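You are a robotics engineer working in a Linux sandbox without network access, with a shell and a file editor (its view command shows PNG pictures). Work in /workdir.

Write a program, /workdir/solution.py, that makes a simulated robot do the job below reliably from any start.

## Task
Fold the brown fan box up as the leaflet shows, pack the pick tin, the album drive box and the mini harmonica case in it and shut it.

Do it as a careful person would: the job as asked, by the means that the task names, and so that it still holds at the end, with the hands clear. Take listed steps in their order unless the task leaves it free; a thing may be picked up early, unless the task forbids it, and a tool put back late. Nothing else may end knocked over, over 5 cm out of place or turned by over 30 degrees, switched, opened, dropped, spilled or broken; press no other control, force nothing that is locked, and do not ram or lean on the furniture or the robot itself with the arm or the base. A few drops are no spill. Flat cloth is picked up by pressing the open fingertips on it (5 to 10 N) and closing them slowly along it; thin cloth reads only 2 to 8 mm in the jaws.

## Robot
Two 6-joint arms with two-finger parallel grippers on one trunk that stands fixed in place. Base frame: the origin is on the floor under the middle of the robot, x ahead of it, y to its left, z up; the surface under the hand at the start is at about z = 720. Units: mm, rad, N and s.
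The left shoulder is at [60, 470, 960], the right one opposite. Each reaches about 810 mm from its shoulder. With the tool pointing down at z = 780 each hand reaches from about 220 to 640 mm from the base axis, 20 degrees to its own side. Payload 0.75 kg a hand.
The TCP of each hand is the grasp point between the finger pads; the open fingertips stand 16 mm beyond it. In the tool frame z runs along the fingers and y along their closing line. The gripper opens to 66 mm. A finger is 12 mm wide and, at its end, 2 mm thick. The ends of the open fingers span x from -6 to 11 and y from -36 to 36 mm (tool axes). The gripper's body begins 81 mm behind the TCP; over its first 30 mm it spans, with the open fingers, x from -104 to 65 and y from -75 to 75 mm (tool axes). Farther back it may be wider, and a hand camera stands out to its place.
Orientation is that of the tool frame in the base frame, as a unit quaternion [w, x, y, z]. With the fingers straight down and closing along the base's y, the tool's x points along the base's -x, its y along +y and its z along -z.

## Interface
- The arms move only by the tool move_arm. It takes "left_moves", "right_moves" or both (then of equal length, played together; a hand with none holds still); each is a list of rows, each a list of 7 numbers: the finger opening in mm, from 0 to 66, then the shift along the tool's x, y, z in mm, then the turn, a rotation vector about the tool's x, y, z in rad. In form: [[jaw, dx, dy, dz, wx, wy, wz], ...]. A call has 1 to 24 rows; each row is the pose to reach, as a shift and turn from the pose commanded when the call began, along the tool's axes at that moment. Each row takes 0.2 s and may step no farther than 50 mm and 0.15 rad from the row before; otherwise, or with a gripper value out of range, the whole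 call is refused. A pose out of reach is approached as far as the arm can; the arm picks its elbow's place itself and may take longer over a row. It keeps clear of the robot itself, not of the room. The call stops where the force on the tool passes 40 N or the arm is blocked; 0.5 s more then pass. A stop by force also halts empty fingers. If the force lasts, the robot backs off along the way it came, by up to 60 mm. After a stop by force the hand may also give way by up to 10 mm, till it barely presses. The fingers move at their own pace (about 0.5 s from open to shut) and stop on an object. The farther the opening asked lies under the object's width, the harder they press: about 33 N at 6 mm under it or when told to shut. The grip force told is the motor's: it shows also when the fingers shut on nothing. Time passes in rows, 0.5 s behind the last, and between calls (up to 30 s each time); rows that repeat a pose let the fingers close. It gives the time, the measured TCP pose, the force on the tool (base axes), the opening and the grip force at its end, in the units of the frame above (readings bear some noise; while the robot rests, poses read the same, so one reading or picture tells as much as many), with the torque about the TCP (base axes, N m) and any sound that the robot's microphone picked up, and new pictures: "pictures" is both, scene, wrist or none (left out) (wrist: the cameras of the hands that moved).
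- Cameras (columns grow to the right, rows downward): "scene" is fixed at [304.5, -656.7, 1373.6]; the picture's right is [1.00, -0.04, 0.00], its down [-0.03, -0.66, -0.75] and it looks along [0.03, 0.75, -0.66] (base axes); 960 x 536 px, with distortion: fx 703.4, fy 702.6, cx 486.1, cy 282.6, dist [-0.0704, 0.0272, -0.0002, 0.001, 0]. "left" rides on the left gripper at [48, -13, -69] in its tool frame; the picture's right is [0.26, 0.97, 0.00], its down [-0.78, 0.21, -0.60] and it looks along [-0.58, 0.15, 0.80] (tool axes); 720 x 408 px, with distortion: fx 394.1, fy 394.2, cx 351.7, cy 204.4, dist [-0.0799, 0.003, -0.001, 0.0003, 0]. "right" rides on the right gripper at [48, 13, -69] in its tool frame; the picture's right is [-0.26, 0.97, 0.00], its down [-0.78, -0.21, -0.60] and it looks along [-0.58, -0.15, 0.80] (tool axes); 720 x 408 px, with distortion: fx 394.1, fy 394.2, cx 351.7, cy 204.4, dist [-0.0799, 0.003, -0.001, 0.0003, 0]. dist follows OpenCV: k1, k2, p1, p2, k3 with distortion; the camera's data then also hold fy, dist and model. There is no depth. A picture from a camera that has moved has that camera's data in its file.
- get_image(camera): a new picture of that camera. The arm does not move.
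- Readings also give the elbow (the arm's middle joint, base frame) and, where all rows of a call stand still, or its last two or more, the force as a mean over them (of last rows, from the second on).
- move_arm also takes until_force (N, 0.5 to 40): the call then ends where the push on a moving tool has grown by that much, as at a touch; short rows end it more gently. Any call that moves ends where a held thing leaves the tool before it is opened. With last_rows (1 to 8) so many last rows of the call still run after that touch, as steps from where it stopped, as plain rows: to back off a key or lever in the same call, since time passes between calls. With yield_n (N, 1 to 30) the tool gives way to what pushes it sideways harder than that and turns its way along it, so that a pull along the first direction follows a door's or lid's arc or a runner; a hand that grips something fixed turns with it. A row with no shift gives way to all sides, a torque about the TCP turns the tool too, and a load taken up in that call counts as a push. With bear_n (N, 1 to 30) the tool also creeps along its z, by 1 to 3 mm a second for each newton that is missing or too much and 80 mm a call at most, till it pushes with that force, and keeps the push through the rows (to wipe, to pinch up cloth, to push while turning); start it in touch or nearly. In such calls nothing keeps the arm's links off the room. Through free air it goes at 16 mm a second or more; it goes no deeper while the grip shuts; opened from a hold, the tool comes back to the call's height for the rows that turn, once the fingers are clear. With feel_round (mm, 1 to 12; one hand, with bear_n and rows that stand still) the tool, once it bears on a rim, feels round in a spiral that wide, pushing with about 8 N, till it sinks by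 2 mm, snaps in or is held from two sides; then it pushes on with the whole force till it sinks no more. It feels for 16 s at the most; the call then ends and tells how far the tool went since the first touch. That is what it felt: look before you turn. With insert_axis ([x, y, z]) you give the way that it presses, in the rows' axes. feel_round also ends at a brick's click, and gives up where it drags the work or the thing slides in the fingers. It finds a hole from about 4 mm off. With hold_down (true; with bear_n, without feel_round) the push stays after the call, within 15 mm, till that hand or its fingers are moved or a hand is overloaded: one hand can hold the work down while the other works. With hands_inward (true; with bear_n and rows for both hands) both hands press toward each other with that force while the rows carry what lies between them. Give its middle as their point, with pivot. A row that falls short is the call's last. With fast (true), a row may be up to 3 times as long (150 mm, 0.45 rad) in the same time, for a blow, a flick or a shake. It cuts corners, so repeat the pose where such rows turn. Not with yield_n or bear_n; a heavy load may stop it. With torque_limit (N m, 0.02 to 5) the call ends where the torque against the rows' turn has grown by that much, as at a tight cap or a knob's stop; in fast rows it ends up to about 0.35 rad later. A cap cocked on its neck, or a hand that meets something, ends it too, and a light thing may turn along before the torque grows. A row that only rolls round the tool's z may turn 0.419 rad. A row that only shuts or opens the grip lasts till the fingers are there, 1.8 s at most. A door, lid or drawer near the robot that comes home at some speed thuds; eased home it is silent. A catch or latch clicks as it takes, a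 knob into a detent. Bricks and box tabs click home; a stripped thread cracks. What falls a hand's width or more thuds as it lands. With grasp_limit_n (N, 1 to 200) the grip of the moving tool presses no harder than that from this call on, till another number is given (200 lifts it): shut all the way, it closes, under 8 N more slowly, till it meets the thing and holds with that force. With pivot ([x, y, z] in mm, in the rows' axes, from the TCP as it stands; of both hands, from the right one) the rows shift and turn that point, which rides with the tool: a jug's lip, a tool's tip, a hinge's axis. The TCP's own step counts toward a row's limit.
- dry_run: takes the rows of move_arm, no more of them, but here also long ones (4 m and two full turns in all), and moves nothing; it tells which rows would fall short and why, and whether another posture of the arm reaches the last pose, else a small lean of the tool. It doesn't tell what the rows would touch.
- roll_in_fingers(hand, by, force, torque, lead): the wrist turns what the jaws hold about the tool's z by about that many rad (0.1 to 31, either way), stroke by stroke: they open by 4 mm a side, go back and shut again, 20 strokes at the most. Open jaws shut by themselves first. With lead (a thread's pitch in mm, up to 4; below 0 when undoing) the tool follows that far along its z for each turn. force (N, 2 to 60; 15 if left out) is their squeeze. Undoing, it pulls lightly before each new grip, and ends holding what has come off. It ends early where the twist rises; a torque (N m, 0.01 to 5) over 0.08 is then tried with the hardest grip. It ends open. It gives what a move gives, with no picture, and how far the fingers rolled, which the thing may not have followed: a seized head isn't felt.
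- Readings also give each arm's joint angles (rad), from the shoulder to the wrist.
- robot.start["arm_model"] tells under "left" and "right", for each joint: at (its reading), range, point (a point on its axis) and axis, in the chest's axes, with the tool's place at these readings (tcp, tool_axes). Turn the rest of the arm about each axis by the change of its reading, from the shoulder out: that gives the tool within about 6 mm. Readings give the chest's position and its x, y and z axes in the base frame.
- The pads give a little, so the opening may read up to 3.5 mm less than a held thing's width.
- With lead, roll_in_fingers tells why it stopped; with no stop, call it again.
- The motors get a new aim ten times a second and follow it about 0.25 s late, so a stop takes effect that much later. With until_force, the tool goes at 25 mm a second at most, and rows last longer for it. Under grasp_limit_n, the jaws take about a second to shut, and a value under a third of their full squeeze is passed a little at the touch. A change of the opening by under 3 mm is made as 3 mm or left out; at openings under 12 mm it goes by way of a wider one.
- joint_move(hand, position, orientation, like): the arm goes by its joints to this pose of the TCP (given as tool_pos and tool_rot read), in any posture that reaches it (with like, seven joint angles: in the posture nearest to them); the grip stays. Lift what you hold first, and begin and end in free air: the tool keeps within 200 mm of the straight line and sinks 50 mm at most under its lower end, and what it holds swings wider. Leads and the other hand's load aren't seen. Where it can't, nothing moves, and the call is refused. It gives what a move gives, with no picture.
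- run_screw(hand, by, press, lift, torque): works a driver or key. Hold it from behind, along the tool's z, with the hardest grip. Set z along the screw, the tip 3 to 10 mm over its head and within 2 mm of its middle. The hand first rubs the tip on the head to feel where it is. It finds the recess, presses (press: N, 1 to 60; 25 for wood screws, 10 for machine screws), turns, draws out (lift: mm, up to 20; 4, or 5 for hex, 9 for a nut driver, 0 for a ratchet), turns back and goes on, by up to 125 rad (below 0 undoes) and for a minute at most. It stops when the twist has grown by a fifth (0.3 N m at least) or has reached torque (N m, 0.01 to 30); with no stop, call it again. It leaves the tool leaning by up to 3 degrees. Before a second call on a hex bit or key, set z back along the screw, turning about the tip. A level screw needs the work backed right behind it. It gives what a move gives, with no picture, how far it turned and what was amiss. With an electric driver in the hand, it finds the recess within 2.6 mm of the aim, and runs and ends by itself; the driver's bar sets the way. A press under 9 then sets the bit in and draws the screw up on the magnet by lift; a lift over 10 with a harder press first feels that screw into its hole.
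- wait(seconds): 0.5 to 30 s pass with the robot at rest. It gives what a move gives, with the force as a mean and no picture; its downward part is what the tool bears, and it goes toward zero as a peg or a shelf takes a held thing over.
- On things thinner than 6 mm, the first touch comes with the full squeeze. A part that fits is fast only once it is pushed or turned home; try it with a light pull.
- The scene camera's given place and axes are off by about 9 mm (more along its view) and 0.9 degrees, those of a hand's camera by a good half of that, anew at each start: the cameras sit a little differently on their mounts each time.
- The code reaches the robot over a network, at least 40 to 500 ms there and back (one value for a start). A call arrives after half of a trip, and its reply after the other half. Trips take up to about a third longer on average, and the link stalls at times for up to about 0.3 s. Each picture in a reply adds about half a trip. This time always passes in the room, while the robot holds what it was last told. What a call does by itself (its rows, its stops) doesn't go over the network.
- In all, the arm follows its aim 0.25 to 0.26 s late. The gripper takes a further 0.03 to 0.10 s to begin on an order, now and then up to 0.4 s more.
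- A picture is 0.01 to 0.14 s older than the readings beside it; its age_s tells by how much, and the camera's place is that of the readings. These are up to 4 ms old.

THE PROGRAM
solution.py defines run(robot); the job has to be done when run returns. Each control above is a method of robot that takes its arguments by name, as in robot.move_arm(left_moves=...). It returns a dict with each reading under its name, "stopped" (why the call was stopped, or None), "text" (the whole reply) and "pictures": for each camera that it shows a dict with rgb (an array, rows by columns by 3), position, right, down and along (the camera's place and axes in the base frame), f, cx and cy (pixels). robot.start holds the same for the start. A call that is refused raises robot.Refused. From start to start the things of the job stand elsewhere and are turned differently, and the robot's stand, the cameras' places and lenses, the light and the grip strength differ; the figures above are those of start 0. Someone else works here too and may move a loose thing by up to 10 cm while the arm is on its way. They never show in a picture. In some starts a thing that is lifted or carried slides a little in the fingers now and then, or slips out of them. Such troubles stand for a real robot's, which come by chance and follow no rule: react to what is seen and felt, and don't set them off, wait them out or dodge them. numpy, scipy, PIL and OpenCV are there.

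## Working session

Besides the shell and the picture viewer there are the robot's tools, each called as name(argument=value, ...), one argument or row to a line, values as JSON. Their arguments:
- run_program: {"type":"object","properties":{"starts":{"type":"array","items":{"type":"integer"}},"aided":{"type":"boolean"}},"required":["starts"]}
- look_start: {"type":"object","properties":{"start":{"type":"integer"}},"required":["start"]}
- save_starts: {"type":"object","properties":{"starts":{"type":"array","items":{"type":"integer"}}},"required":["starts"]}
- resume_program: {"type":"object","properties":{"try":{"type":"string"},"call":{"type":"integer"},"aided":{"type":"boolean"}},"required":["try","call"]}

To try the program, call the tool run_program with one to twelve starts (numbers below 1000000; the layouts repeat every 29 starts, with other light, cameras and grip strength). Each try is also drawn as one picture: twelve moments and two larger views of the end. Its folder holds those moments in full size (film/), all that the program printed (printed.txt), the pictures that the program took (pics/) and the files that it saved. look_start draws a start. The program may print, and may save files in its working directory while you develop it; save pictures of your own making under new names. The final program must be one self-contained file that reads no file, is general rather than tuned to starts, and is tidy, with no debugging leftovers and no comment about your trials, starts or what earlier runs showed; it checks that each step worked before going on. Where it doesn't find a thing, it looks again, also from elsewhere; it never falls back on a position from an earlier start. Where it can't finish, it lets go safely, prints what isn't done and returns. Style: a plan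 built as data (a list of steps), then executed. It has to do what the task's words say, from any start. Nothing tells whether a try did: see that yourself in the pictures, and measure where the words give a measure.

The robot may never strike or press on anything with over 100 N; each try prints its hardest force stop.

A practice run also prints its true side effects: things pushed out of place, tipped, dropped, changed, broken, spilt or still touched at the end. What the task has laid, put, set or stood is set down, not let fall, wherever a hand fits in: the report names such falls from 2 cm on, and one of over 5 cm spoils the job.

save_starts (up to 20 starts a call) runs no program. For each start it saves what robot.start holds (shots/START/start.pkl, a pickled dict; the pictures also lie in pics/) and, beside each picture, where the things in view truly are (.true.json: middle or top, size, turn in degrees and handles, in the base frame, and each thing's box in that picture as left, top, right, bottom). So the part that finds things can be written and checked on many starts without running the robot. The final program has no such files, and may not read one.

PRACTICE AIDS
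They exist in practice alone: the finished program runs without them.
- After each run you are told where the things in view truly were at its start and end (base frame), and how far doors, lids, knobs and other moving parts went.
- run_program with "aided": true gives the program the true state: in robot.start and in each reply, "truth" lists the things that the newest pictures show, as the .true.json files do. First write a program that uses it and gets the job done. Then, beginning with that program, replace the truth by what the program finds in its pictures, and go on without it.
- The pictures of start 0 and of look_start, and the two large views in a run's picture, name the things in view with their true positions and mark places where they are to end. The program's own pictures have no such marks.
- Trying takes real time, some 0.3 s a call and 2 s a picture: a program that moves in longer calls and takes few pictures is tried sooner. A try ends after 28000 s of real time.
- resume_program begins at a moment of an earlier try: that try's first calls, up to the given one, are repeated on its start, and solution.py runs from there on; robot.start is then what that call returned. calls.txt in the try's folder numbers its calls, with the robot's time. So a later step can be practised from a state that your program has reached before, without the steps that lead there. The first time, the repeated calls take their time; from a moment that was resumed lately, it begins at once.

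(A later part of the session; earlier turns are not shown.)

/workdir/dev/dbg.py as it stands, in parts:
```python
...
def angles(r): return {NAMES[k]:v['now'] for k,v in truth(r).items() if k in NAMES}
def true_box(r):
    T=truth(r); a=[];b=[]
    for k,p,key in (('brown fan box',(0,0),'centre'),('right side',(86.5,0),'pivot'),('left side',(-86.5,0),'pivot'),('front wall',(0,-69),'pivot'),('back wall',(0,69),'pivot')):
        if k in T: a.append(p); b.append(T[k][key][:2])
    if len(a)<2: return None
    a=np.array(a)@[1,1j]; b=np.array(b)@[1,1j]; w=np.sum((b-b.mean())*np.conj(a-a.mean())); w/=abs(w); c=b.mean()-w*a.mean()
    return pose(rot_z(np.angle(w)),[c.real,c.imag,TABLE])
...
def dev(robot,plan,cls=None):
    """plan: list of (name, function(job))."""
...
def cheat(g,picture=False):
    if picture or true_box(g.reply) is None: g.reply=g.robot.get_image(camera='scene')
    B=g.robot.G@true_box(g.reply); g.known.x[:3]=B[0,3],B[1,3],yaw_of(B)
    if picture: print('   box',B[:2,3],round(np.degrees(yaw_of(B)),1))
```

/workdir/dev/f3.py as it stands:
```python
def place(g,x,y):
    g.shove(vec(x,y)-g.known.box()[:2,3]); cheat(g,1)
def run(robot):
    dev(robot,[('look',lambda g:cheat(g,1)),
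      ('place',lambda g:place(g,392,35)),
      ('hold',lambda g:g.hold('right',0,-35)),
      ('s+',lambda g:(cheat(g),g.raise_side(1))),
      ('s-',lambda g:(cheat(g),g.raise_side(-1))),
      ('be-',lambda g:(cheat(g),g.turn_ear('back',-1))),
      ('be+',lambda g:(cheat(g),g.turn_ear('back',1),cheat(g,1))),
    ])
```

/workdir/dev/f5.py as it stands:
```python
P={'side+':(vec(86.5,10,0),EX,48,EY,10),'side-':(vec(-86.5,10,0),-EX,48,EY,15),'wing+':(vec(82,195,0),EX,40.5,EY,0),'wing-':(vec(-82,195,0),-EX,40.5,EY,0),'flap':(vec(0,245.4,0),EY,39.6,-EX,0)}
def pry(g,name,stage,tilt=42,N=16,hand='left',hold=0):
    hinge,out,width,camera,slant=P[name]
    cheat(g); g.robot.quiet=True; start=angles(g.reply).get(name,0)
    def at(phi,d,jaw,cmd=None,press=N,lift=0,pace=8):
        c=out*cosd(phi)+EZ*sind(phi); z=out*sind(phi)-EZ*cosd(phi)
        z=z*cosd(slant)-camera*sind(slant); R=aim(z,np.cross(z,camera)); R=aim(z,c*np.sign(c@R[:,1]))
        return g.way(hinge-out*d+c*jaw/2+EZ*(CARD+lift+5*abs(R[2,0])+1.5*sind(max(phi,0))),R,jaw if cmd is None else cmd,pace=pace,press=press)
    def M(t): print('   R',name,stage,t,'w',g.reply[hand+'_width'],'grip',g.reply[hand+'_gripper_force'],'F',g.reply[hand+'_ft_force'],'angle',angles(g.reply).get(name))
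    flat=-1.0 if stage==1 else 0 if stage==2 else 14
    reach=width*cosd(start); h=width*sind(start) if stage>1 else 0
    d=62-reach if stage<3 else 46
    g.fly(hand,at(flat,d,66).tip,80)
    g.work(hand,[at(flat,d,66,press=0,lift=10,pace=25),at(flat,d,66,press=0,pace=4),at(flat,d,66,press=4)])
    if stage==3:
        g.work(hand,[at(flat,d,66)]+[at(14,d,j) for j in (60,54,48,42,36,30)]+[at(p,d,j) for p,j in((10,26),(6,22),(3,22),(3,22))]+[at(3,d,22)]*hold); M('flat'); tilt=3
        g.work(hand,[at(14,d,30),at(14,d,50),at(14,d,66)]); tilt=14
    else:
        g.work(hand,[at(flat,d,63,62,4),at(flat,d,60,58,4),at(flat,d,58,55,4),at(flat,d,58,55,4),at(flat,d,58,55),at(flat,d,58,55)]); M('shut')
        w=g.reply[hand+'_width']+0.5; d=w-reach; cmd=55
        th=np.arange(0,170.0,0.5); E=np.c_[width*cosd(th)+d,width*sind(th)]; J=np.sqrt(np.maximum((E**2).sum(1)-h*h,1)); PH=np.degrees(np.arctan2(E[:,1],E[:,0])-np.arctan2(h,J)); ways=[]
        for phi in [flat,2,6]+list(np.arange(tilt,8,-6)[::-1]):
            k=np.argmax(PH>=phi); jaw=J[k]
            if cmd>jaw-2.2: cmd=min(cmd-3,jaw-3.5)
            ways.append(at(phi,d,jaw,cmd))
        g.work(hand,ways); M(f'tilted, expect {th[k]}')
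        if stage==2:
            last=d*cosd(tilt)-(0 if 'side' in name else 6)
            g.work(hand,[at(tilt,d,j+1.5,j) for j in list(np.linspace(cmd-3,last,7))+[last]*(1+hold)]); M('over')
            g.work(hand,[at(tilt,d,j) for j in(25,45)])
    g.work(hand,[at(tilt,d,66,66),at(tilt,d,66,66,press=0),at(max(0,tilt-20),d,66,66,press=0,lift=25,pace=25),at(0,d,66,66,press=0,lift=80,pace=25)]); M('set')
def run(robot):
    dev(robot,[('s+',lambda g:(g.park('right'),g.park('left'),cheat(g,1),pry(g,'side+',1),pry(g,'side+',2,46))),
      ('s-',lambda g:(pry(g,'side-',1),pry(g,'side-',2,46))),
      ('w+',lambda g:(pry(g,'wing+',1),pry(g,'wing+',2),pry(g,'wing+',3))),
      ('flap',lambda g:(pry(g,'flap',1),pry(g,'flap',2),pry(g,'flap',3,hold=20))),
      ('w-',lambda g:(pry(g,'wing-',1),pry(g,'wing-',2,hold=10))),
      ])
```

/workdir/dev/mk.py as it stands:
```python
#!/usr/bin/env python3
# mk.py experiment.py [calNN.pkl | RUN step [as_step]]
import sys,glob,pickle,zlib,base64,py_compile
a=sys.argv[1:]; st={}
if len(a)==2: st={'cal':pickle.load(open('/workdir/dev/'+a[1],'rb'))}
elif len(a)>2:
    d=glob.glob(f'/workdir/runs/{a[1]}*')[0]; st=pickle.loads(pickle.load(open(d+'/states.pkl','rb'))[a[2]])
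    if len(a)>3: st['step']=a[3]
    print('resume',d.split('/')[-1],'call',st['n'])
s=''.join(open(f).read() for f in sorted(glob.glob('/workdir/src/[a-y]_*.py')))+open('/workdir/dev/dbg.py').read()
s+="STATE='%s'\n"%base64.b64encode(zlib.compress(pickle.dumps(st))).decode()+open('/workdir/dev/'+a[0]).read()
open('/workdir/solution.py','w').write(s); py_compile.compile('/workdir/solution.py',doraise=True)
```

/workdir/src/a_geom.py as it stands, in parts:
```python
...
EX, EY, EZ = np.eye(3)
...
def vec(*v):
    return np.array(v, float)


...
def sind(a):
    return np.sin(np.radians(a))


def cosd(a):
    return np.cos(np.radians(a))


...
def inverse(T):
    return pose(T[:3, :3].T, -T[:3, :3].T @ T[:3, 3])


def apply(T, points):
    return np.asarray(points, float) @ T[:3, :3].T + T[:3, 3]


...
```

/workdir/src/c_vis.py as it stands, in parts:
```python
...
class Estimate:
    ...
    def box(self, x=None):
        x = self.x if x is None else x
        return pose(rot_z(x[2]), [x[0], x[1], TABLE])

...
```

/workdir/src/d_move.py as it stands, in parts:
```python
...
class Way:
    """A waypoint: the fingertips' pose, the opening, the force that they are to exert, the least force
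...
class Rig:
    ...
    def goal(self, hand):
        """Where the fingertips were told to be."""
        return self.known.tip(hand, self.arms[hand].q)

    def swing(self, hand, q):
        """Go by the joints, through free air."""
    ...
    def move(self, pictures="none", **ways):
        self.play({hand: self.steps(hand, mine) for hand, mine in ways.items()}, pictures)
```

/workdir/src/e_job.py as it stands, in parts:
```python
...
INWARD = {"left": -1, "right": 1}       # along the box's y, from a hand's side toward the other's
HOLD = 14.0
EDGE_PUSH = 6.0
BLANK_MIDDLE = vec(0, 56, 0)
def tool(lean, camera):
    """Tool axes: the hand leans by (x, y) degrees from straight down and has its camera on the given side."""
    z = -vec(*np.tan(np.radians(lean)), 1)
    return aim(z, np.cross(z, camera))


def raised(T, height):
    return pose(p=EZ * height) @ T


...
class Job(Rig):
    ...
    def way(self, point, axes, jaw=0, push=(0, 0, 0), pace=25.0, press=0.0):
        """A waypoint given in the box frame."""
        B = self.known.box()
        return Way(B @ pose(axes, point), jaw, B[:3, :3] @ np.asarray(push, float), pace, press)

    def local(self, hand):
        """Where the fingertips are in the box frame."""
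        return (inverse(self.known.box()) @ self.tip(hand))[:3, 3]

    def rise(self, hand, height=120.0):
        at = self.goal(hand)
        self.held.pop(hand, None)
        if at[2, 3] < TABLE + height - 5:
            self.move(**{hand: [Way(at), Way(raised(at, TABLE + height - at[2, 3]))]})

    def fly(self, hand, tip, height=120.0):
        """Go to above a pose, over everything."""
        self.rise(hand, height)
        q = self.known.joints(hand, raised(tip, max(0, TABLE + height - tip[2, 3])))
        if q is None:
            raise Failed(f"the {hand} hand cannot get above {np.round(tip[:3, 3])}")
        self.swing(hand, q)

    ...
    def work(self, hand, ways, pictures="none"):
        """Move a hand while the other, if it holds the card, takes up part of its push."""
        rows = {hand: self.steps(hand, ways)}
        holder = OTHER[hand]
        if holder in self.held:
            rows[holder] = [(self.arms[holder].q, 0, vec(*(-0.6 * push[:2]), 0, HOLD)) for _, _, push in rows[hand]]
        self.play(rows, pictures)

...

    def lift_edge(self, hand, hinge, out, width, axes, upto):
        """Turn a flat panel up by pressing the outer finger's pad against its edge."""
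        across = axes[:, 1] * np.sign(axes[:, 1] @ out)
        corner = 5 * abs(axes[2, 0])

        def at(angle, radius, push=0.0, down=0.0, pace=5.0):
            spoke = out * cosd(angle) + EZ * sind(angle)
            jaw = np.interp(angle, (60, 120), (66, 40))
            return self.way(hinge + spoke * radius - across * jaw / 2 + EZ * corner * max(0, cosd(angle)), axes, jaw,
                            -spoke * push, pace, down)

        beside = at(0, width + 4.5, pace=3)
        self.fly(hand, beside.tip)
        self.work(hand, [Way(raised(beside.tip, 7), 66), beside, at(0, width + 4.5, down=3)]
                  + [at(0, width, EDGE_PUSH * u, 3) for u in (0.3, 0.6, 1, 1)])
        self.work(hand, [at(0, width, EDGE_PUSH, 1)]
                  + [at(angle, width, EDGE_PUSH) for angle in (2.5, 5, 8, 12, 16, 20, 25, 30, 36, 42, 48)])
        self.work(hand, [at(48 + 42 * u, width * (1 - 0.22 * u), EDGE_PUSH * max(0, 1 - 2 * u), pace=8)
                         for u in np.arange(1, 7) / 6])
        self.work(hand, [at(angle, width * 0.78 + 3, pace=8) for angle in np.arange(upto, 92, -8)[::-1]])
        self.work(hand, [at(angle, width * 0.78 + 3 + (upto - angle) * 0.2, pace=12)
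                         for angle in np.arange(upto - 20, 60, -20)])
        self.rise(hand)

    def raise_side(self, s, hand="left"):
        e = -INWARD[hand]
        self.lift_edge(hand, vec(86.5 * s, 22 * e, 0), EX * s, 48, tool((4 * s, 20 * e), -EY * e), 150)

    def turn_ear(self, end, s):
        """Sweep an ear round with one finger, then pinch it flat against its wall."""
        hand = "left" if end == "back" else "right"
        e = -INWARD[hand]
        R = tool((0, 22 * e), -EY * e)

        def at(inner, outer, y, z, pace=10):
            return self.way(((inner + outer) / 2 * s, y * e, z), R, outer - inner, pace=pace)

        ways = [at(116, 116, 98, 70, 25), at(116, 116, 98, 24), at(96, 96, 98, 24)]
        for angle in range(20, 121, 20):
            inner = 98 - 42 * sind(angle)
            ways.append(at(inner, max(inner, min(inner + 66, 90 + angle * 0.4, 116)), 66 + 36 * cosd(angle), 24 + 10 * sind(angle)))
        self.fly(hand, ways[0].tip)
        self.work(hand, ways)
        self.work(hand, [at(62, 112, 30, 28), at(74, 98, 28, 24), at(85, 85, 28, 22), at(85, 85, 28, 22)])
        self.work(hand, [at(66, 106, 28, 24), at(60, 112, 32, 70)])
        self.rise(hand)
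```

resume_program(
  try="016_start17",
  call=5,
  aided=true,
)

```text
start 17: the program ran to its end; ended at 23 s after 7 calls; force stops 0; side effects: fan box is still touched; fan box right side is still touched; picture: runs/024_start17/film.png
truly, at the start (base frame, mm): brown fan box middle [441.0, 89.0, 722.0], turned 8.0 degrees; pick tin middle [438.0, -224.0, 732.0], turned 85.0 degrees; brown fan box inside top [441.0, 90.0, 723.0], turned 8.0 degrees; album drive box middle [364.0, -223.0, 733.0], turned 89.0 degrees; mini harmonica case middle [294.0, -222.0, 734.0], turned 94.0 degrees; folded tour t-shirt middle [431.0, -441.0, 772.0], turned -90.0 degrees; folded tour t-shirt middle [427.0, -439.0, 751.0], turned -89.0 degrees; merchandise tray middle [366.0, -223.0, 725.0], turned 89.0 degrees; folded tour t-shirt middle [427.0, -445.0, 730.0], turned -91.0 degrees; brown fan box left side middle [332.0, 72.0, 722.0], turned to 0.0 degrees (shut 90.0, open 0.0); brown fan box left front ear middle [346.0, -21.0, 722.0], turned to -0.0 degrees (shut 90.0, open 0.0); brown fan box left back ear middle [318.0, 164.0, 721.0], turned to 0.0 degrees (shut 90.0, open 0.0); brown fan box front wall middle [455.0, -4.0, 722.0], turned to -0.0 degrees (shut 90.0, open 0.0); brown fan box wall top middle [459.0, -31.0, 722.0], turned to -0.0 degrees (shut 90.0, open 0.0); brown fan box inner wall middle [463.0, -57.0, 722.0], turned to 0.0 degrees (shut 90.0, open 0.0); brown fan box back wall middle [428.0, 181.0, 722.0], turned to 0.2 degrees (shut 90.0, open 0.0)
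truly, at the end (base frame, mm): brown fan box middle [390.0, 41.0, 721.0], turned 5.0 degrees; pick tin middle [438.0, -224.0, 732.0], turned 85.0 degrees; brown fan box inside top [389.0, 43.0, 723.0], turned 5.0 degrees; album drive box middle [364.0, -223.0, 733.0], turned 89.0 degrees; mini harmonica case middle [294.0, -222.0, 734.0], turned 94.0 degrees; brown fan box right side middle [499.0, 52.0, 727.0], turned to 14.3 degrees (shut 90.0, open 0.0); brown fan box right back ear middle [490.0, 144.0, 727.0], turned to 0.3 degrees (shut 90.0, open 0.0); brown fan box right front ear middle [508.0, -43.0, 728.0], turned to 0.2 degrees (shut 90.0, open 0.0); brown fan box back wall middle [381.0, 134.0, 722.0], turned to 0.3 degrees (shut 90.0, open 0.0); brown fan box front wall middle [398.0, -51.0, 722.0], turned to 0.3 degrees (shut 90.0, open 0.0); brown fan box wall top middle [401.0, -79.0, 722.0], turned to -0.0 degrees (shut 90.0, open 0.0); brown fan box right lid wing middle [472.0, 234.0, 722.0], turned to 0.1 degrees (shut 90.0, open 0.0); brown fan box inner wall middle [403.0, -106.0, 722.0], turned to 0.0 degrees (shut 90.0, open 0.0); brown fan box lid middle [373.0, 222.0, 722.0], turned to -0.5 degrees (shut 90.0, open 0.0); brown fan box left side middle [279.0, 31.0, 722.0], turned to 0.3 degrees (shut 90.0, open 0.0); brown fan box left back ear middle [271.0, 124.0, 722.0], turned to 0.2 degrees (shut 90.0, open 0.0)
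truly, parts that move: brown fan box left side turns from 90 (shut) to 0 (open) degrees: 0 at the start, 0 to 0.3 on the way, 0.3 at the end; brown fan box left front ear turns from 90 (shut) to 0 (open) degrees: -0 at the start, -0 to 0.2 on the way, 0.2 at the end; brown fan box left back ear turns from 90 (shut) to 0 (open) degrees: 0 at the start, 0 to 0.2 on the way, 0.2 at the end; brown fan box front wall turns from 90 (shut) to 0 (open) degrees: -0 at the start, -0 to 0.3 on the way, 0.3 at the end; brown fan box wall top turns from 90 (shut) to 0 (open) degrees: -0 at the start, -0 to -0 on the way, -0 at the end; brown fan box inner wall turns from 90 (shut) to 0 (open) degrees: 0 at the start, 0 to 0 on the way, 0 at the end; brown fan box back wall turns from 90 (shut) to 0 (open) degrees: 0.2 at the start, 0 to 0.3 on the way, 0.3 at the end; brown fan box right side turns from 90 (shut) to 0 (open) degrees: 0 at the start, 0 to 14.3 on the way, 14.3 at the end
== s+ @ 5
6 l [ -4  -2 118] e[ 1  0 -2] F[ 1  0 -4] w0 |  
   box [395.7  37.5] 4.7
11 l [105  12   2] e[ 4  2 -1] F[ 5 -4 17] w56 |  box[-2  0] 0 
   R side+ 1 shut w 55.7 grip 3.1 F [5.5, -3.1, 16.6] angle 0.7
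12 l [101  12  19] e[ 2  2 -3] F[1 2 2] w49 | s+=14 box[-5  1] 0 stopped in row 9 (left hand): the held thing left the tool; the commanded pose is now the measured one
olution.py", line 788, in <lambda>
    dev(robot,[('s+',lambda g:(g.park('right'),g.park('left'),cheat(g,1),pry(g,'side+',1),pry(g,'side+',2,46))),
                                                                         ~~~^^^^^^^^^^^^^
  File "solution.py", line 781, in pry
    g.work(hand,ways); M(f'tilted, expect {th[k]}')
    ~~~~~~^^^^^^^^^^^
  File "solution.py", line 630, in work
    self.play(rows, pictures)
    ~~~~~~~~~^^^^^^^^^^^^^^^^
  File "solution.py", line 546, in play
    raise Failed(f"the arm was stopped: {self.reply['stopped']}")
<run_path>.Failed: the arm was stopped: stopped in row 9 (left hand): the held thing left the tool; the commanded pose is now the measured one

{'s+': 14}
```

```bash
cd /workdir; grep -E " R |reach|stopped|==" runs/024*/printed.txt | cut -c1-150
```

```text
== s+ @ 5
   R side+ 1 shut w 55.7 grip 3.1 F [5.5, -3.1, 16.6] angle 0.7
12 l [101  12  19] e[ 2  2 -3] F[1 2 2] w49 | s+=14 box[-5  1] 0 stopped in row 9 (left hand): the held thing left the tool; the commanded pose is now
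    raise Failed(f"the arm was stopped: {self.reply['stopped']}")
<run_path>.Failed: the arm was stopped: stopped in row 9 (left hand): the held thing left the tool; the commanded pose is now the measured one
```

```bash
cd /workdir; python3 - <<'E'
s=open('dev/f5.py').read()
s=s.replace('''        g.work(hand,[at(flat,d,63,62,4),at(flat,d,60,58,4),at(flat,d,58,55,4),at(flat,d,58,55,4),at(flat,d,58,55),at(flat,d,58,55)]); M('shut')
        w=g.reply[hand+'_width']+0.5; d=w-reach; cmd=55''','''        g.work(hand,[at(flat,d,63,61,4),at(flat,d,60,57,4),at(flat,d,58,57,4),at(flat,d,58,57),at(flat,d,58,54),at(flat,d,58,54)]); M('shut')
        w=g.reply[hand+'_width']+1; d=w-reach; cmd=54''')
s=s.replace("if cmd>jaw-2.2: cmd=min(cmd-3,jaw-3.5)","if cmd>jaw-2.2+4*sind(phi): cmd-=3")
s=s.replace("def pry(g,name,stage,tilt=42,","def pry0(g,name,stage,tilt=42,")
s=s.replace("def run(robot):","""def pry(g,name,*a,**k):
    try: pry0(g,name,*a,**k)
    except Failed as e:
        print(' R',e); at=g.goal('left'); g.move(left=[Way(at,66),Way(raised(at,90),66)]); g.swing('left',g.arms['left'].q)
def run(robot):""")
s=s.replace("'side+',1)","'side+',1,32)").replace("'side-',1)","'side-',1,32)").replace("'wing+',1)","'wing+',1,36)").replace("'wing-',1)","'wing-',1,36)").replace("'flap',1)","'flap',1,36)")
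open('dev/f5.py','w').write(s)
E
python3 dev/mk.py f5.py 016 hold s+
```

```text
resume 016_start17 call 5
```

resume_program(
  try="016_start17",
  call=5,
  aided=true,
)

```text
start 17: the program ran to its end; ended at 187 s after 81 calls; force stops 5, the hardest at 54 N; side effects: none; picture: runs/025_start17/film.png
truly, at the start (base frame, mm): brown fan box middle [441.0, 89.0, 722.0], turned 8.0 degrees; pick tin middle [438.0, -224.0, 732.0], turned 85.0 degrees; brown fan box inside top [441.0, 90.0, 723.0], turned 8.0 degrees; album drive box middle [364.0, -223.0, 733.0], turned 89.0 degrees; mini harmonica case middle [294.0, -222.0, 734.0], turned 94.0 degrees; folded tour t-shirt middle [431.0, -441.0, 772.0], turned -90.0 degrees; folded tour t-shirt middle [427.0, -439.0, 751.0], turned -89.0 degrees; merchandise tray middle [366.0, -223.0, 725.0], turned 89.0 degrees; folded tour t-shirt middle [427.0, -445.0, 730.0], turned -91.0 degrees; brown fan box left side middle [332.0, 72.0, 722.0], turned to 0.0 degrees (shut 90.0, open 0.0); brown fan box left front ear middle [346.0, -21.0, 722.0], turned to -0.0 degrees (shut 90.0, open 0.0); brown fan box left back ear middle [318.0, 164.0, 721.0], turned to 0.0 degrees (shut 90.0, open 0.0); brown fan box front wall middle [455.0, -4.0, 722.0], turned to -0.0 degrees (shut 90.0, open 0.0); brown fan box wall top middle [459.0, -31.0, 722.0], turned to -0.0 degrees (shut 90.0, open 0.0); brown fan box inner wall middle [463.0, -57.0, 722.0], turned to 0.0 degrees (shut 90.0, open 0.0); brown fan box back wall middle [428.0, 181.0, 722.0], turned to 0.2 degrees (shut 90.0, open 0.0)
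truly, at the end (base frame, mm): brown fan box middle [409.0, 0.0, 722.0], turned 4.0 degrees; pick tin middle [439.0, -234.0, 732.0], turned 85.0 degrees; brown fan box inside top [409.0, 1.0, 723.0], turned 4.0 degrees; album drive box middle [365.0, -233.0, 733.0], turned 89.0 degrees; mini harmonica case middle [295.0, -231.0, 734.0], turned 93.0 degrees; brown fan box left lid wing middle [296.0, 176.0, 722.0], turned to 1.4 degrees (shut 90.0, open 0.0); brown fan box lid flap middle [391.0, 240.0, 741.0], turned to 100.9 degrees (shut 90.0, open 0.0); brown fan box lid middle [395.0, 180.0, 721.0], turned to 0.2 degrees (shut 90.0, open 0.0); brown fan box left back ear middle [292.0, 84.0, 722.0], turned to 0.3 degrees (shut 90.0, open 0.0); brown fan box back wall middle [402.0, 93.0, 722.0], turned to -0.3 degrees (shut 90.0, open 0.0); brown fan box right lid wing middle [492.0, 191.0, 731.0], turned to 32.8 degrees (shut 90.0, open 0.0); brown fan box left side middle [299.0, -9.0, 722.0], turned to 0.4 degrees (shut 90.0, open 0.0); brown fan box right back ear middle [510.0, 100.0, 731.0], turned to -0.0 degrees (shut 90.0, open 0.0); tour t-shirt middle [370.0, 462.0, 757.0], its own corners (two of the hem, then the upper outer ends) [[361.0, 378.0, 722.0], [343.0, 469.0, 722.0], [471.0, 479.0, 721.0], [295.0, 405.0, 721.0]], the middle of its top edge [439.0, 550.0, 727.0], 17% lying open; brown fan box right side middle [518.0, 8.0, 731.0], turned to 22.7 degrees (shut 90.0, open 0.0); folded tour t-shirt middle [431.0, -441.0, 772.0], turned -90.0 degrees
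truly, parts that move: brown fan box left side turns from 90 (shut) to 0 (open) degrees: 0 at the start, 0 to 0.7 on the way, 0.4 at the end; brown fan box left front ear turns from 90 (shut) to 0 (open) degrees: -0 at the start, -0 to 0.6 on the way, 0.2 at the end; brown fan box left back ear turns from 90 (shut) to 0 (open) degrees: 0 at the start, 0 to 1 on the way, 0.3 at the end; brown fan box front wall turns from 90 (shut) to 0 (open) degrees: -0 at the start, -0 to 0.9 on the way, 0.1 at the end; brown fan box wall top turns from 90 (shut) to 0 (open) degrees: -0 at the start, -0.1 to -0 on the way, -0.1 at the end; brown fan box inner wall turns from 90 (shut) to 0 (open) degrees: 0 at the start, -0.1 to 0 on the way, -0.1 at the end; brown fan box back wall turns from 90 (shut) to 0 (open) degrees: 0.2 at the start, -0.6 to 0.3 on the way, -0.3 at the end; brown fan box right side turns from 90 (shut) to 0 (open) degrees: 0 at the start, 0 to 39.9 on the way, 22.7 at the end
ts limit at 52 N (the readings are from after the stop); the commanded pose is now the measured one
 R the arm was stopped: stopped in row 2 (left hand): the force on the tool passed its limit at 52 N (the readings are from after the stop); the commanded pose is now the measured one
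63 l [  3 235 106] e[ 2 -3  5] F[ 2 -3 -4] w66 | flap=74 box[  9 -16] -0 
67 l [ -1 214   4] e[-1  4  1] F[-2  4 34] w23 | flap=172 box[0 2] 0 
68 l [ -1 214   4] e[-1  4  1] F[-4  3 34] w23 |  box[0 2] 0 
   R flap 3 flat w 23.0 grip 3.4 F [-4.0, 3.0, 33.6] angle 172.0
69 l [  0 217   7] e[  0 -14  -3] F[ 1 -1  6] w49 | flap=109 stopped in row 4 (left hand): the force on the tool passed its limit at 40 N (the readings are from after the stop); the commanded pose is now the measured one
 R the arm was stopped: stopped in row 4 (left hand): the force on the tool passed its limit at 40 N (the readings are from after the stop); the commanded pose is now the measured one
70 l [  3 212 102] e[ 3 -5  4] F[-1  0 -4] w66 | flap=101 box[ 2 -9] -0 
== w- @ 71
74 l [-92 198   2] e[-2  3  1] F[-7  7 28] w59 | w-=2 
   R wing- 1 shut w 58.9 grip 15.9 F [-7.4, 6.3, 27.8] angle 1.8
75 l [-82 198  17] e[ 2  3 -2] F[-9 12 31] w51 | w-=0 
   R wing- 1 tilted, expect 52.5 w 50.9 grip 0.0 F [-9.7, 11.2, 30.6] angle 0.4
76 l [-87 196  22] e[  9   1 -60] F[-1  1  0] w58 |  stopped in row 2 (left hand): the force on the tool passed its limit at 51 N (the readings are from after the stop); the commanded pose is now the measured one
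 R the arm was stopped: stopped in row 2 (left hand): the force on the tool passed its limit at 51 N (the readings are from after the stop); the commanded pose is now the measured one
   R wing- 2 shut w 53.0 grip 0.0 F [-3.6, 6.3, 26.5] angle 0.8
   R wing- 2 tilted, expect 56.0 w 44.8 grip 0.1 F [-7.5, 7.9, 29.8] angle 0.8
83 l [-69 196   4] e[ 1  1 -1] F[-11  12  34] w6 |  box[-3  0] 1 
   R wing- 2 over w 5.8 grip 0.0 F [-11.7, 11.5, 34.2] angle 0.8
84 l [-77 194  14] e[ 8 -1 -4] F[-10   7  10] w34 |  box[-1 -3] 0 stopped in row 3 (left hand): the force on the tool passed its limit at 54 N (the readings are from after the stop); the commanded pose is now the measured one
 R the arm was stopped: stopped in row 3 (left hand): the force on the tool passed its limit at 54 N (the readings are from after the stop); the commanded pose is now the measured one
85 l [-69 193 106] e[ 8 -1  1] F[ 5 -4 -4] w66 |  box[ 7 -8] -1 
== end @ 86
{'s+': 24, 'w+': 33, 'flap': 101, 'w-': 0}
```

```bash
cd /workdir; grep -E " R |reach|stopped|==" runs/025*/printed.txt | cut -c1-130
```

```text
== s+ @ 5
   R side+ 1 shut w 57.9 grip 13.4 F [-2.3, 3.3, 17.3] angle 0.4
   R side+ 1 tilted, expect 39.0 w 55.0 grip 3.7 F [-0.5, -1.5, 24.8] angle 39.9
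   R side+ 1 set w 65.9 grip 0.0 F [-11.9, 9.9, 1.4] angle 14.4
   R side+ 2 shut w 55.2 grip 5.1 F [12.9, -9.9, 17.4] angle 16.4
   R side+ 2 tilted, expect 69.5 w 49.0 grip 0.1 F [-1.9, 4.7, 23.7] angle 23.9
   R side+ 2 over w 5.4 grip 0.0 F [-0.9, 2.0, 20.7] angle 23.9
   R side+ 2 set w 65.9 grip 0.0 F [-12.0, 10.0, 0.9] angle 23.9
== s- @ 20
   R side- 1 shut w 53.8 grip 1.4 F [-1.1, 0.7, 20.6] angle 0.1
   R side- 1 tilted, expect 36.5 w 49.1 grip 0.0 F [-4.9, 7.3, 21.3] angle 0.1
   R side- 1 set w 65.9 grip 0.1 F [4.3, -8.6, -3.1] angle 0.4
   R side- 2 shut w 53.4 grip 0.0 F [-1.6, 2.2, 18.6] angle 0.4
   R side- 2 tilted, expect 52.0 w 47.8 grip 0.1 F [-6.0, 10.6, 24.5] angle 0.4
   R side- 2 over w 6.6 grip 0.1 F [-4.4, 10.1, 27.8] angle 0.4
   R side- 2 set w 65.9 grip 0.1 F [4.2, -7.6, -3.7] angle 0.6
== w+ @ 32
   R wing+ 1 shut w 58.2 grip 15.7 F [2.3, 1.5, 24.0] angle 0.7
   R wing+ 1 tilted, expect 52.0 w 52.0 grip 0.0 F [-7.3, 7.9, 30.6] angle 15.1
   R wing+ 1 set w 65.9 grip 0.0 F [-6.8, 4.4, 1.3] angle 15.1
   R wing+ 2 shut w 57.8 grip 13.1 F [-0.7, 2.5, 25.2] angle 16.4
   R wing+ 2 tilted, expect 78.0 w 42.7 grip 0.0 F [3.0, -0.4, 22.6] angle 33.2
   R wing+ 2 over w 6.6 grip 0.1 F [5.2, -0.6, 20.7] angle 33.2
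   R wing+ 2 set w 65.9 grip 0.0 F [-7.5, 4.2, 0.8] angle 33.2
   R wing+ 3 flat w 20.8 grip 0.1 F [0.9, 1.2, 16.7] angle 33.2
   R wing+ 3 set w 65.9 grip 0.0 F [-1.1, 0.6, -5.0] angle 33.2
== flap @ 49
   R flap 1 shut w 58.9 grip 16.0 F [-2.5, 3.8, 23.8] angle 1.1
   R flap 1 tilted, expect 54.0 w 52.6 grip 0.1 F [-10.2, 9.5, 30.4] angle 54.4
54 l [  0 250  21] e[  0  -8 -62] F[-2  2  0] w61 | flap=23 stopped in row 2 (left hand): the force on the tool passed its limit a
 R the arm was stopped: stopped in row 2 (left hand): the force on the tool passed its limit at 47 N (the readings are from after 
   R flap 2 shut w 55.8 grip 7.8 F [-3.3, 3.8, 25.4] angle 23.1
   R flap 2 tilted, expect 89.5 w 39.2 grip 0.1 F [-12.5, 10.9, 33.3] angle 84.8
   R flap 2 over w 7.7 grip 0.0 F [-13.5, 13.5, 32.3] angle 141.3
62 l [  1 238  11] e[ 1 -4 -8] F[-1  1  7] w24 | flap=107 box[ 2 -1] 0 stopped in row 2 (left hand): the force on the tool passed 
 R the arm was stopped: stopped in row 2 (left hand): the force on the tool passed its limit at 52 N (the readings are from after 
   R flap 3 flat w 23.0 grip 3.4 F [-4.0, 3.0, 33.6] angle 172.0
69 l [  0 217   7] e[  0 -14  -3] F[ 1 -1  6] w49 | flap=109 stopped in row 4 (left hand): the force on the tool passed its limit 
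 R the arm was stopped: stopped in row 4 (left hand): the force on the tool passed its limit at 40 N (the readings are from after 
== w- @ 71
   R wing- 1 shut w 58.9 grip 15.9 F [-7.4, 6.3, 27.8] angle 1.8
   R wing- 1 tilted, expect 52.5 w 50.9 grip 0.0 F [-9.7, 11.2, 30.6] angle 0.4
76 l [-87 196  22] e[  9   1 -60] F[-1  1  0] w58 |  stopped in row 2 (left hand): the force on the tool passed its limit at 51 N 
 R the arm was stopped: stopped in row 2 (left hand): the force on the tool passed its limit at 51 N (the readings are from after 
   R wing- 2 shut w 53.0 grip 0.0 F [-3.6, 6.3, 26.5] angle 0.8
   R wing- 2 tilted, expect 56.0 w 44.8 grip 0.1 F [-7.5, 7.9, 29.8] angle 0.8
   R wing- 2 over w 5.8 grip 0.0 F [-11.7, 11.5, 34.2] angle 0.8
84 l [-77 194  14] e[ 8 -1 -4] F[-10   7  10] w34 |  box[-1 -3] 0 stopped in row 3 (left hand): the force on the tool passed its l
 R the arm was stopped: stopped in row 3 (left hand): the force on the tool passed its limit at 54 N (the readings are from after 
== end @ 86
```

```bash
cd /workdir; cat > dev/f4.py <<'E'
def lift(g,s,mode,f=8,press=3,slant=20,lean=4,hand='left'):
    cheat(g)
    e=-INWARD[hand]; hinge=vec(86.5*s,10*e,0); out=EX*s; width=48; axes=tool((lean*s,slant*e),-EY*e); jaw=66
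    cl=axes[:,1]*np.sign(axes[:,1]@out); low=5*sind(slant); fix=np.zeros(3)
    def at(angle, radius, push=0.0, down=0.0, pace=5.0):
        spoke = out * cosd(angle) + EZ * sind(angle)
        if mode=='e9': return g.way(hinge + spoke * radius -cl*33 + EZ * low+fix, axes, jaw, -out * push-EZ*down, pace)
        return g.way(hinge + spoke * radius -cl*33 + EZ * low+fix, axes, jaw, -out * push, pace, down)
    w=at(0,width+3.5,pace=3); err=lambda: g.local(hand)-(inverse(g.known.box())@g.goal(hand))[:3,3]
    gap=lambda: (apply(inverse(g.robot.G@true_box(g.reply))@g.known.box(),g.local(hand)+cl*33)*s)[0]-134.5
    g.robot.quiet=True; so=sys.stdout; sys.stdout=open('/dev/null','w'); t=''
    try:
        g.work(hand, [Way(raised(w.tip,25),jaw),Way(raised(w.tip,7),jaw), w, at(0, width + 3.5, down=press)])
        t+=f'land e{err()} gap {gap():.1f} Fz {g.reply[hand+"_ft_force"][2]:.0f}'
        r=width
        if mode=='centre': fix=err(); r=width+3.5
        g.work(hand,[at(0, r, f * u, press) for u in (0.3, 0.6, 1, 1)])
        t+=f' | push e{err()} gap {gap():.1f} F{np.round(g.reply[hand+"_ft_force"])}'
        if mode=='centre': fix=fix+err()+out*3.5
        g.work(hand, [at(0, width, f, 1)]+ [at(angle, width, f) for angle in (2.5, 5, 8, 11,14,17)])
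        t+=f' -> {angles(g.reply).get("side+" if s>0 else "side-")}'
        g.work(hand,[at(17,width),at(17,width+12)])
    except Failed as x: t+=str(x)
    sys.stdout=so; print('R',s,mode,f,press,slant,lean,t)
import sys
def series(g,s):
    g.fly('left',g.way((120*s,22,0),tool((0,24),-EY)).tip)
    for v in [('old',8,3),('centre',7,2),('centre',7,4),('e9',8,4),('centre',7,2,8),('centre',7,2,20,10)]:
        for k in range(2): lift(g,s,*v)
def run(robot):
    dev(robot,[('s+',lambda g:series(g,-1)),('s-',lambda g:series(g,1))])
E
python3 dev/mk.py f4.py 016 s+
```

```text
resume 016_start17 call 9
```

resume_program(
  try="016_start17",
  call=9,
  aided=true,
)

```text
start 17: the program ran to its end; ended at 111 s after 51 calls; force stops 0; side effects: fan box is still touched; picture: runs/026_start17/film.png
truly, at the start (base frame, mm): brown fan box middle [441.0, 89.0, 722.0], turned 8.0 degrees; pick tin middle [438.0, -224.0, 732.0], turned 85.0 degrees; brown fan box inside top [441.0, 90.0, 723.0], turned 8.0 degrees; album drive box middle [364.0, -223.0, 733.0], turned 89.0 degrees; mini harmonica case middle [294.0, -222.0, 734.0], turned 94.0 degrees; folded tour t-shirt middle [431.0, -441.0, 772.0], turned -90.0 degrees; folded tour t-shirt middle [427.0, -439.0, 751.0], turned -89.0 degrees; merchandise tray middle [366.0, -223.0, 725.0], turned 89.0 degrees; folded tour t-shirt middle [427.0, -445.0, 730.0], turned -91.0 degrees; brown fan box left side middle [332.0, 72.0, 722.0], turned to 0.0 degrees (shut 90.0, open 0.0); brown fan box left front ear middle [346.0, -21.0, 722.0], turned to -0.0 degrees (shut 90.0, open 0.0); brown fan box left back ear middle [318.0, 164.0, 721.0], turned to 0.0 degrees (shut 90.0, open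 0.0); brown fan box front wall middle [455.0, -4.0, 722.0], turned to -0.0 degrees (shut 90.0, open 0.0); brown fan box wall top middle [459.0, -31.0, 722.0], turned to -0.0 degrees (shut 90.0, open 0.0); brown fan box inner wall middle [463.0, -57.0, 722.0], turned to 0.0 degrees (shut 90.0, open 0.0); brown fan box back wall middle [428.0, 181.0, 722.0], turned to 0.2 degrees (shut 90.0, open 0.0)
truly, at the end (base frame, mm): brown fan box middle [412.0, 37.0, 721.0], turned -7.0 degrees; brown fan box inside top [412.0, 39.0, 723.0], turned -7.0 degrees; mini harmonica case middle [294.0, -222.0, 734.0], turned 94.0 degrees; brown fan box front wall middle [400.0, -56.0, 722.0], turned to 0.3 degrees (shut 90.0, open 0.0); brown fan box wall top middle [396.0, -83.0, 722.0], turned to -0.0 degrees (shut 90.0, open 0.0); brown fan box inner wall middle [393.0, -110.0, 722.0], turned to -0.0 degrees (shut 90.0, open 0.0); brown fan box left side middle [302.0, 51.0, 721.0], turned to 0.0 degrees (shut 90.0, open 0.0); brown fan box left front ear middle [290.0, -43.0, 722.0], turned to 0.5 degrees (shut 90.0, open 0.0); brown fan box right side middle [521.0, 23.0, 722.0], turned to 0.5 degrees (shut 90.0, open 0.0); brown fan box right front ear middle [509.0, -71.0, 722.0], turned to 0.2 degrees (shut 90.0, open 0.0); brown fan box back wall middle [424.0, 129.0, 721.0], turned to 0.0 degrees (shut 90.0, open 0.0); brown fan box right back ear middle [533.0, 115.0, 722.0], turned to 0.5 degrees (shut 90.0, open 0.0); brown fan box left back ear middle [314.0, 143.0, 722.0], turned to 0.3 degrees (shut 90.0, open 0.0); brown fan box right lid wing middle [534.0, 207.0, 722.0], turned to 0.1 degrees (shut 90.0, open 0.0); merchandise tray middle [366.0, -223.0,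 725.0], turned 89.0 degrees; brown fan box lid middle [435.0, 217.0, 722.0], turned to -0.0 degrees (shut 90.0, open 0.0)
truly, parts that move: brown fan box left side turns from 90 (shut) to 0 (open) degrees: 0 at the start, 0 to 13.6 on the way, 0 at the end; brown fan box left front ear turns from 90 (shut) to 0 (open) degrees: -0 at the start, -0 to 0.5 on the way, 0.5 at the end; brown fan box left back ear turns from 90 (shut) to 0 (open) degrees: 0 at the start, 0 to 0.3 on the way, 0.3 at the end; brown fan box front wall turns from 90 (shut) to 0 (open) degrees: -0 at the start, -0 to 0.3 on the way, 0.3 at the end; brown fan box wall top turns from 90 (shut) to 0 (open) degrees: -0 at the start, -0 to -0 on the way, -0 at the end; brown fan box inner wall turns from 90 (shut) to 0 (open) degrees: 0 at the start, 0 to 0 on the way, -0 at the end; brown fan box back wall turns from 90 (shut) to 0 (open) degrees: 0.2 at the start, 0 to 0.2 on the way, 0 at the end; brown fan box right side turns from 90 (shut) to 0 (open) degrees: 0.2 at the start, 0.2 to 0.5 on the way, 0.5 at the end
== s+ @ 9
R -1 old 8 3 20 4 land e[ 1.2 -0.7 -0.2] gap 2.3 Fz 7 | push e[-0.9  0.  -0.6] gap -0.8 F[-14.  -1.  16.] -> 11.6
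R -1 old 8 3 20 4 land e[-0.8  2.8 -0.9] gap 4.4 Fz 10 | push e[ 1.3  3.  -0.1] gap -1.1 F[-19.   9.  16.] -> 12.2
R -1 centre 7 2 20 4 land e[ 0.8  1.1 -0.8] gap 2.7 Fz 7 | push e[1.4 0.  0. ] gap 0.1 F[-14.   4.  17.] -> 12.9
R -1 centre 7 2 20 4 land e[ 1.3  1.9 -1. ] gap 2.2 Fz 7 | push e[2.1 0.  0.5] gap 0.1 F[-13.   4.  13.] -> 11.7
R -1 centre 7 4 20 4 land e[ 0.2  2.2 -0.6] gap 3.3 Fz 11 | push e[ 0.4  0.2 -0.2] gap 2.9 F[-14.   5.  19.] -> 11.9
R -1 centre 7 4 20 4 land e[-1.3  1.8 -1.4] gap 4.8 Fz 11 | push e[ 0.3 -0.   0.7] gap 4.0 F[-13.   4.  17.] -> 13.6
R -1 e9 8 4 20 4 land e[-0.6  2.9 -0.9] gap 4.1 Fz 13 | push e[ 1.4  3.6 -0.2] gap -0.4 F[-16.   7.   6.] -> 10.4
R -1 e9 8 4 20 4 land e[ 0.5  1.9 -0.7] gap 3.0 Fz 7 | push e[ 2.4  2.6 -0.5] gap -0.6 F[-14.   4.   8.] -> 9.8
R -1 centre 7 2 8 4 land e[ 0.8 -0.9 -0.3] gap 3.1 Fz 4 | push e[3.9 1.9 0.1] gap -0.5 F[-10.   1.   9.] -> 13.0
R -1 centre 7 2 8 4 land e[ 1.5  0.8 -0.5] gap 2.0 Fz 7 | push e[3.2 0.8 0.2] gap -1.2 F[-11.   2.   8.] -> 10.4
R -1 centre 7 2 20 10 land e[ 1.   0.9 -0.5] gap 2.5 Fz 8 | push e[ 3.5 -0.1  0.9] gap -1.1 F[-12.   4.  11.] -> 12.5
R -1 centre 7 2 20 10 land e[-0.9  1.8 -0.3] gap 4.4 Fz 9 | push e[5.8 2.1 0.2] gap -0.8 F[-9.  2.  9.] -> 11.5
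== s- @ 58
59 l [-110   15  121] e[0 1 1] F[ 0  1 -5] w66 |  box[ 3 -2] -3 
R 1 old 8 3 20 4 the left hand cannot reach [518.  30. 749.]
R 1 old 8 3 20 4 the left hand cannot reach [518.  30. 749.]
R 1 centre 7 2 20 4 the left hand cannot reach [518.  30. 749.]
R 1 centre 7 2 20 4 the left hand cannot reach [518.  30. 749.]
R 1 centre 7 4 20 4 the left hand cannot reach [518.  30. 749.]
R 1 centre 7 4 20 4 the left hand cannot reach [518.  30. 749.]
R 1 e9 8 4 20 4 the left hand cannot reach [518.  30. 749.]
R 1 e9 8 4 20 4 the left hand cannot reach [518.  30. 749.]
R 1 centre 7 2 8 4 the left hand cannot reach [518.  30. 748.]
R 1 centre 7 2 8 4 the left hand cannot reach [518.  30. 748.]
R 1 centre 7 2 20 10 the left hand cannot reach [518.  30. 752.]
R 1 centre 7 2 20 10 the left hand cannot reach [518.  30. 752.]
== end @ 60
{'s-': 0}
```

```bash
cd /workdir; grep -E "^R |reach|stopped|==" runs/026*/printed.txt | cut -c1-170 | head -14
```

```text
== s+ @ 9
R -1 old 8 3 20 4 land e[ 1.2 -0.7 -0.2] gap 2.3 Fz 7 | push e[-0.9  0.  -0.6] gap -0.8 F[-14.  -1.  16.] -> 11.6
R -1 old 8 3 20 4 land e[-0.8  2.8 -0.9] gap 4.4 Fz 10 | push e[ 1.3  3.  -0.1] gap -1.1 F[-19.   9.  16.] -> 12.2
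R -1 centre 7 2 20 4 land e[ 0.8  1.1 -0.8] gap 2.7 Fz 7 | push e[1.4 0.  0. ] gap 0.1 F[-14.   4.  17.] -> 12.9
R -1 centre 7 2 20 4 land e[ 1.3  1.9 -1. ] gap 2.2 Fz 7 | push e[2.1 0.  0.5] gap 0.1 F[-13.   4.  13.] -> 11.7
R -1 centre 7 4 20 4 land e[ 0.2  2.2 -0.6] gap 3.3 Fz 11 | push e[ 0.4  0.2 -0.2] gap 2.9 F[-14.   5.  19.] -> 11.9
R -1 centre 7 4 20 4 land e[-1.3  1.8 -1.4] gap 4.8 Fz 11 | push e[ 0.3 -0.   0.7] gap 4.0 F[-13.   4.  17.] -> 13.6
R -1 e9 8 4 20 4 land e[-0.6  2.9 -0.9] gap 4.1 Fz 13 | push e[ 1.4  3.6 -0.2] gap -0.4 F[-16.   7.   6.] -> 10.4
R -1 e9 8 4 20 4 land e[ 0.5  1.9 -0.7] gap 3.0 Fz 7 | push e[ 2.4  2.6 -0.5] gap -0.6 F[-14.   4.   8.] -> 9.8
R -1 centre 7 2 8 4 land e[ 0.8 -0.9 -0.3] gap 3.1 Fz 4 | push e[3.9 1.9 0.1] gap -0.5 F[-10.   1.   9.] -> 13.0
R -1 centre 7 2 8 4 land e[ 1.5  0.8 -0.5] gap 2.0 Fz 7 | push e[3.2 0.8 0.2] gap -1.2 F[-11.   2.   8.] -> 10.4
R -1 centre 7 2 20 10 land e[ 1.   0.9 -0.5] gap 2.5 Fz 8 | push e[ 3.5 -0.1  0.9] gap -1.1 F[-12.   4.  11.] -> 12.5
R -1 centre 7 2 20 10 land e[-0.9  1.8 -0.3] gap 4.4 Fz 9 | push e[5.8 2.1 0.2] gap -0.8 F[-9.  2.  9.] -> 11.5
== s- @ 58
```

```bash
cd /workdir; python3 - <<'E'
s=open('src/e_job.py').read()
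a=s.index('    def lift_edge'); b=s.index('    def turn_ear')
s=s[:a]+'''    def lift_edge(self, hand, hinge, out, width, axes, upto):
        """Turn a flat panel up by pressing the outer finger's pad against its edge; once it stands off
        the table, get the finger lower behind it and fold it over."""
        across = axes[:, 1] * np.sign(axes[:, 1] @ out)
        corner = 5 * abs(axes[2, 0])

        def at(x, z, push=(0, 0, 0), down=0.0, pace=5.0):
            return self.way(hinge + out * x + EZ * (z + corner) - across * 33, axes, 66, push, pace, down)

        def arc(angle, push, below=0.0, radius=width, pace=8.0):
            spoke = out * cosd(angle * 0.7) + EZ * sind(angle * 0.7)
            return at(radius * cosd(angle), radius * sind(angle) - below, -spoke * push, pace=pace)

        self.fly(hand, at(width + 4, 0).tip)
        self.work(hand, [at(width + 4, 7, pace=25), at(width + 4, 0, pace=3), at(width + 4, 0, down=3)])
        self.work(hand, [at(width, 0, -out * EDGE_PUSH * u, 3) for u in (0.3, 0.6, 1, 1)])
        self.work(hand, [at(width, 0, -out * EDGE_PUSH, 1)]
                  + [arc(angle, EDGE_PUSH) for angle in (2.5, 5, 8, 11, 14, 18, 23, 28, 34, 40, 45)])
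        self.work(hand, [arc(45, 0), arc(35, 0, radius=width + 12, pace=15), at(width + 8, 12, pace=15), at(width + 6, 2)])
        self.work(hand, [at(width - 2, 2, -out * 5 * u) for u in (0.4, 0.8, 1)]
                  + [arc(angle, 5, 9) for angle in (18, 24, 30, 36, 42, 48)]
                  + [arc(48 + 42 * u, 5 * max(0, 1 - 2 * u), 9 + 4 * u) for u in np.arange(1, 7) / 6])
        self.work(hand, [arc(angle, 0, radius=width - 13) for angle in np.arange(upto, 92, -10)[::-1]])
        self.work(hand, [arc(angle, 0, radius=width - 13 + (upto - angle) * 0.25, pace=15)
                         for angle in np.arange(upto - 20, 60, -20)])
        self.rise(hand)

    def raise_side(self, s, hand="left"):
        e = -INWARD[hand]
        self.lift_edge(hand, vec(86.5 * s, 12 * e, 0), EX * s, 48, tool((4 * s, 20 * e), -EY * e), 150)

'''+s[b:]
s=s.replace('EDGE_PUSH = 6.0','EDGE_PUSH = 8.0')
open('src/e_job.py','w').write(s)
E
python3 dev/mk.py f3.py 016 s+
```

```text
resume 016_start17 call 9
```

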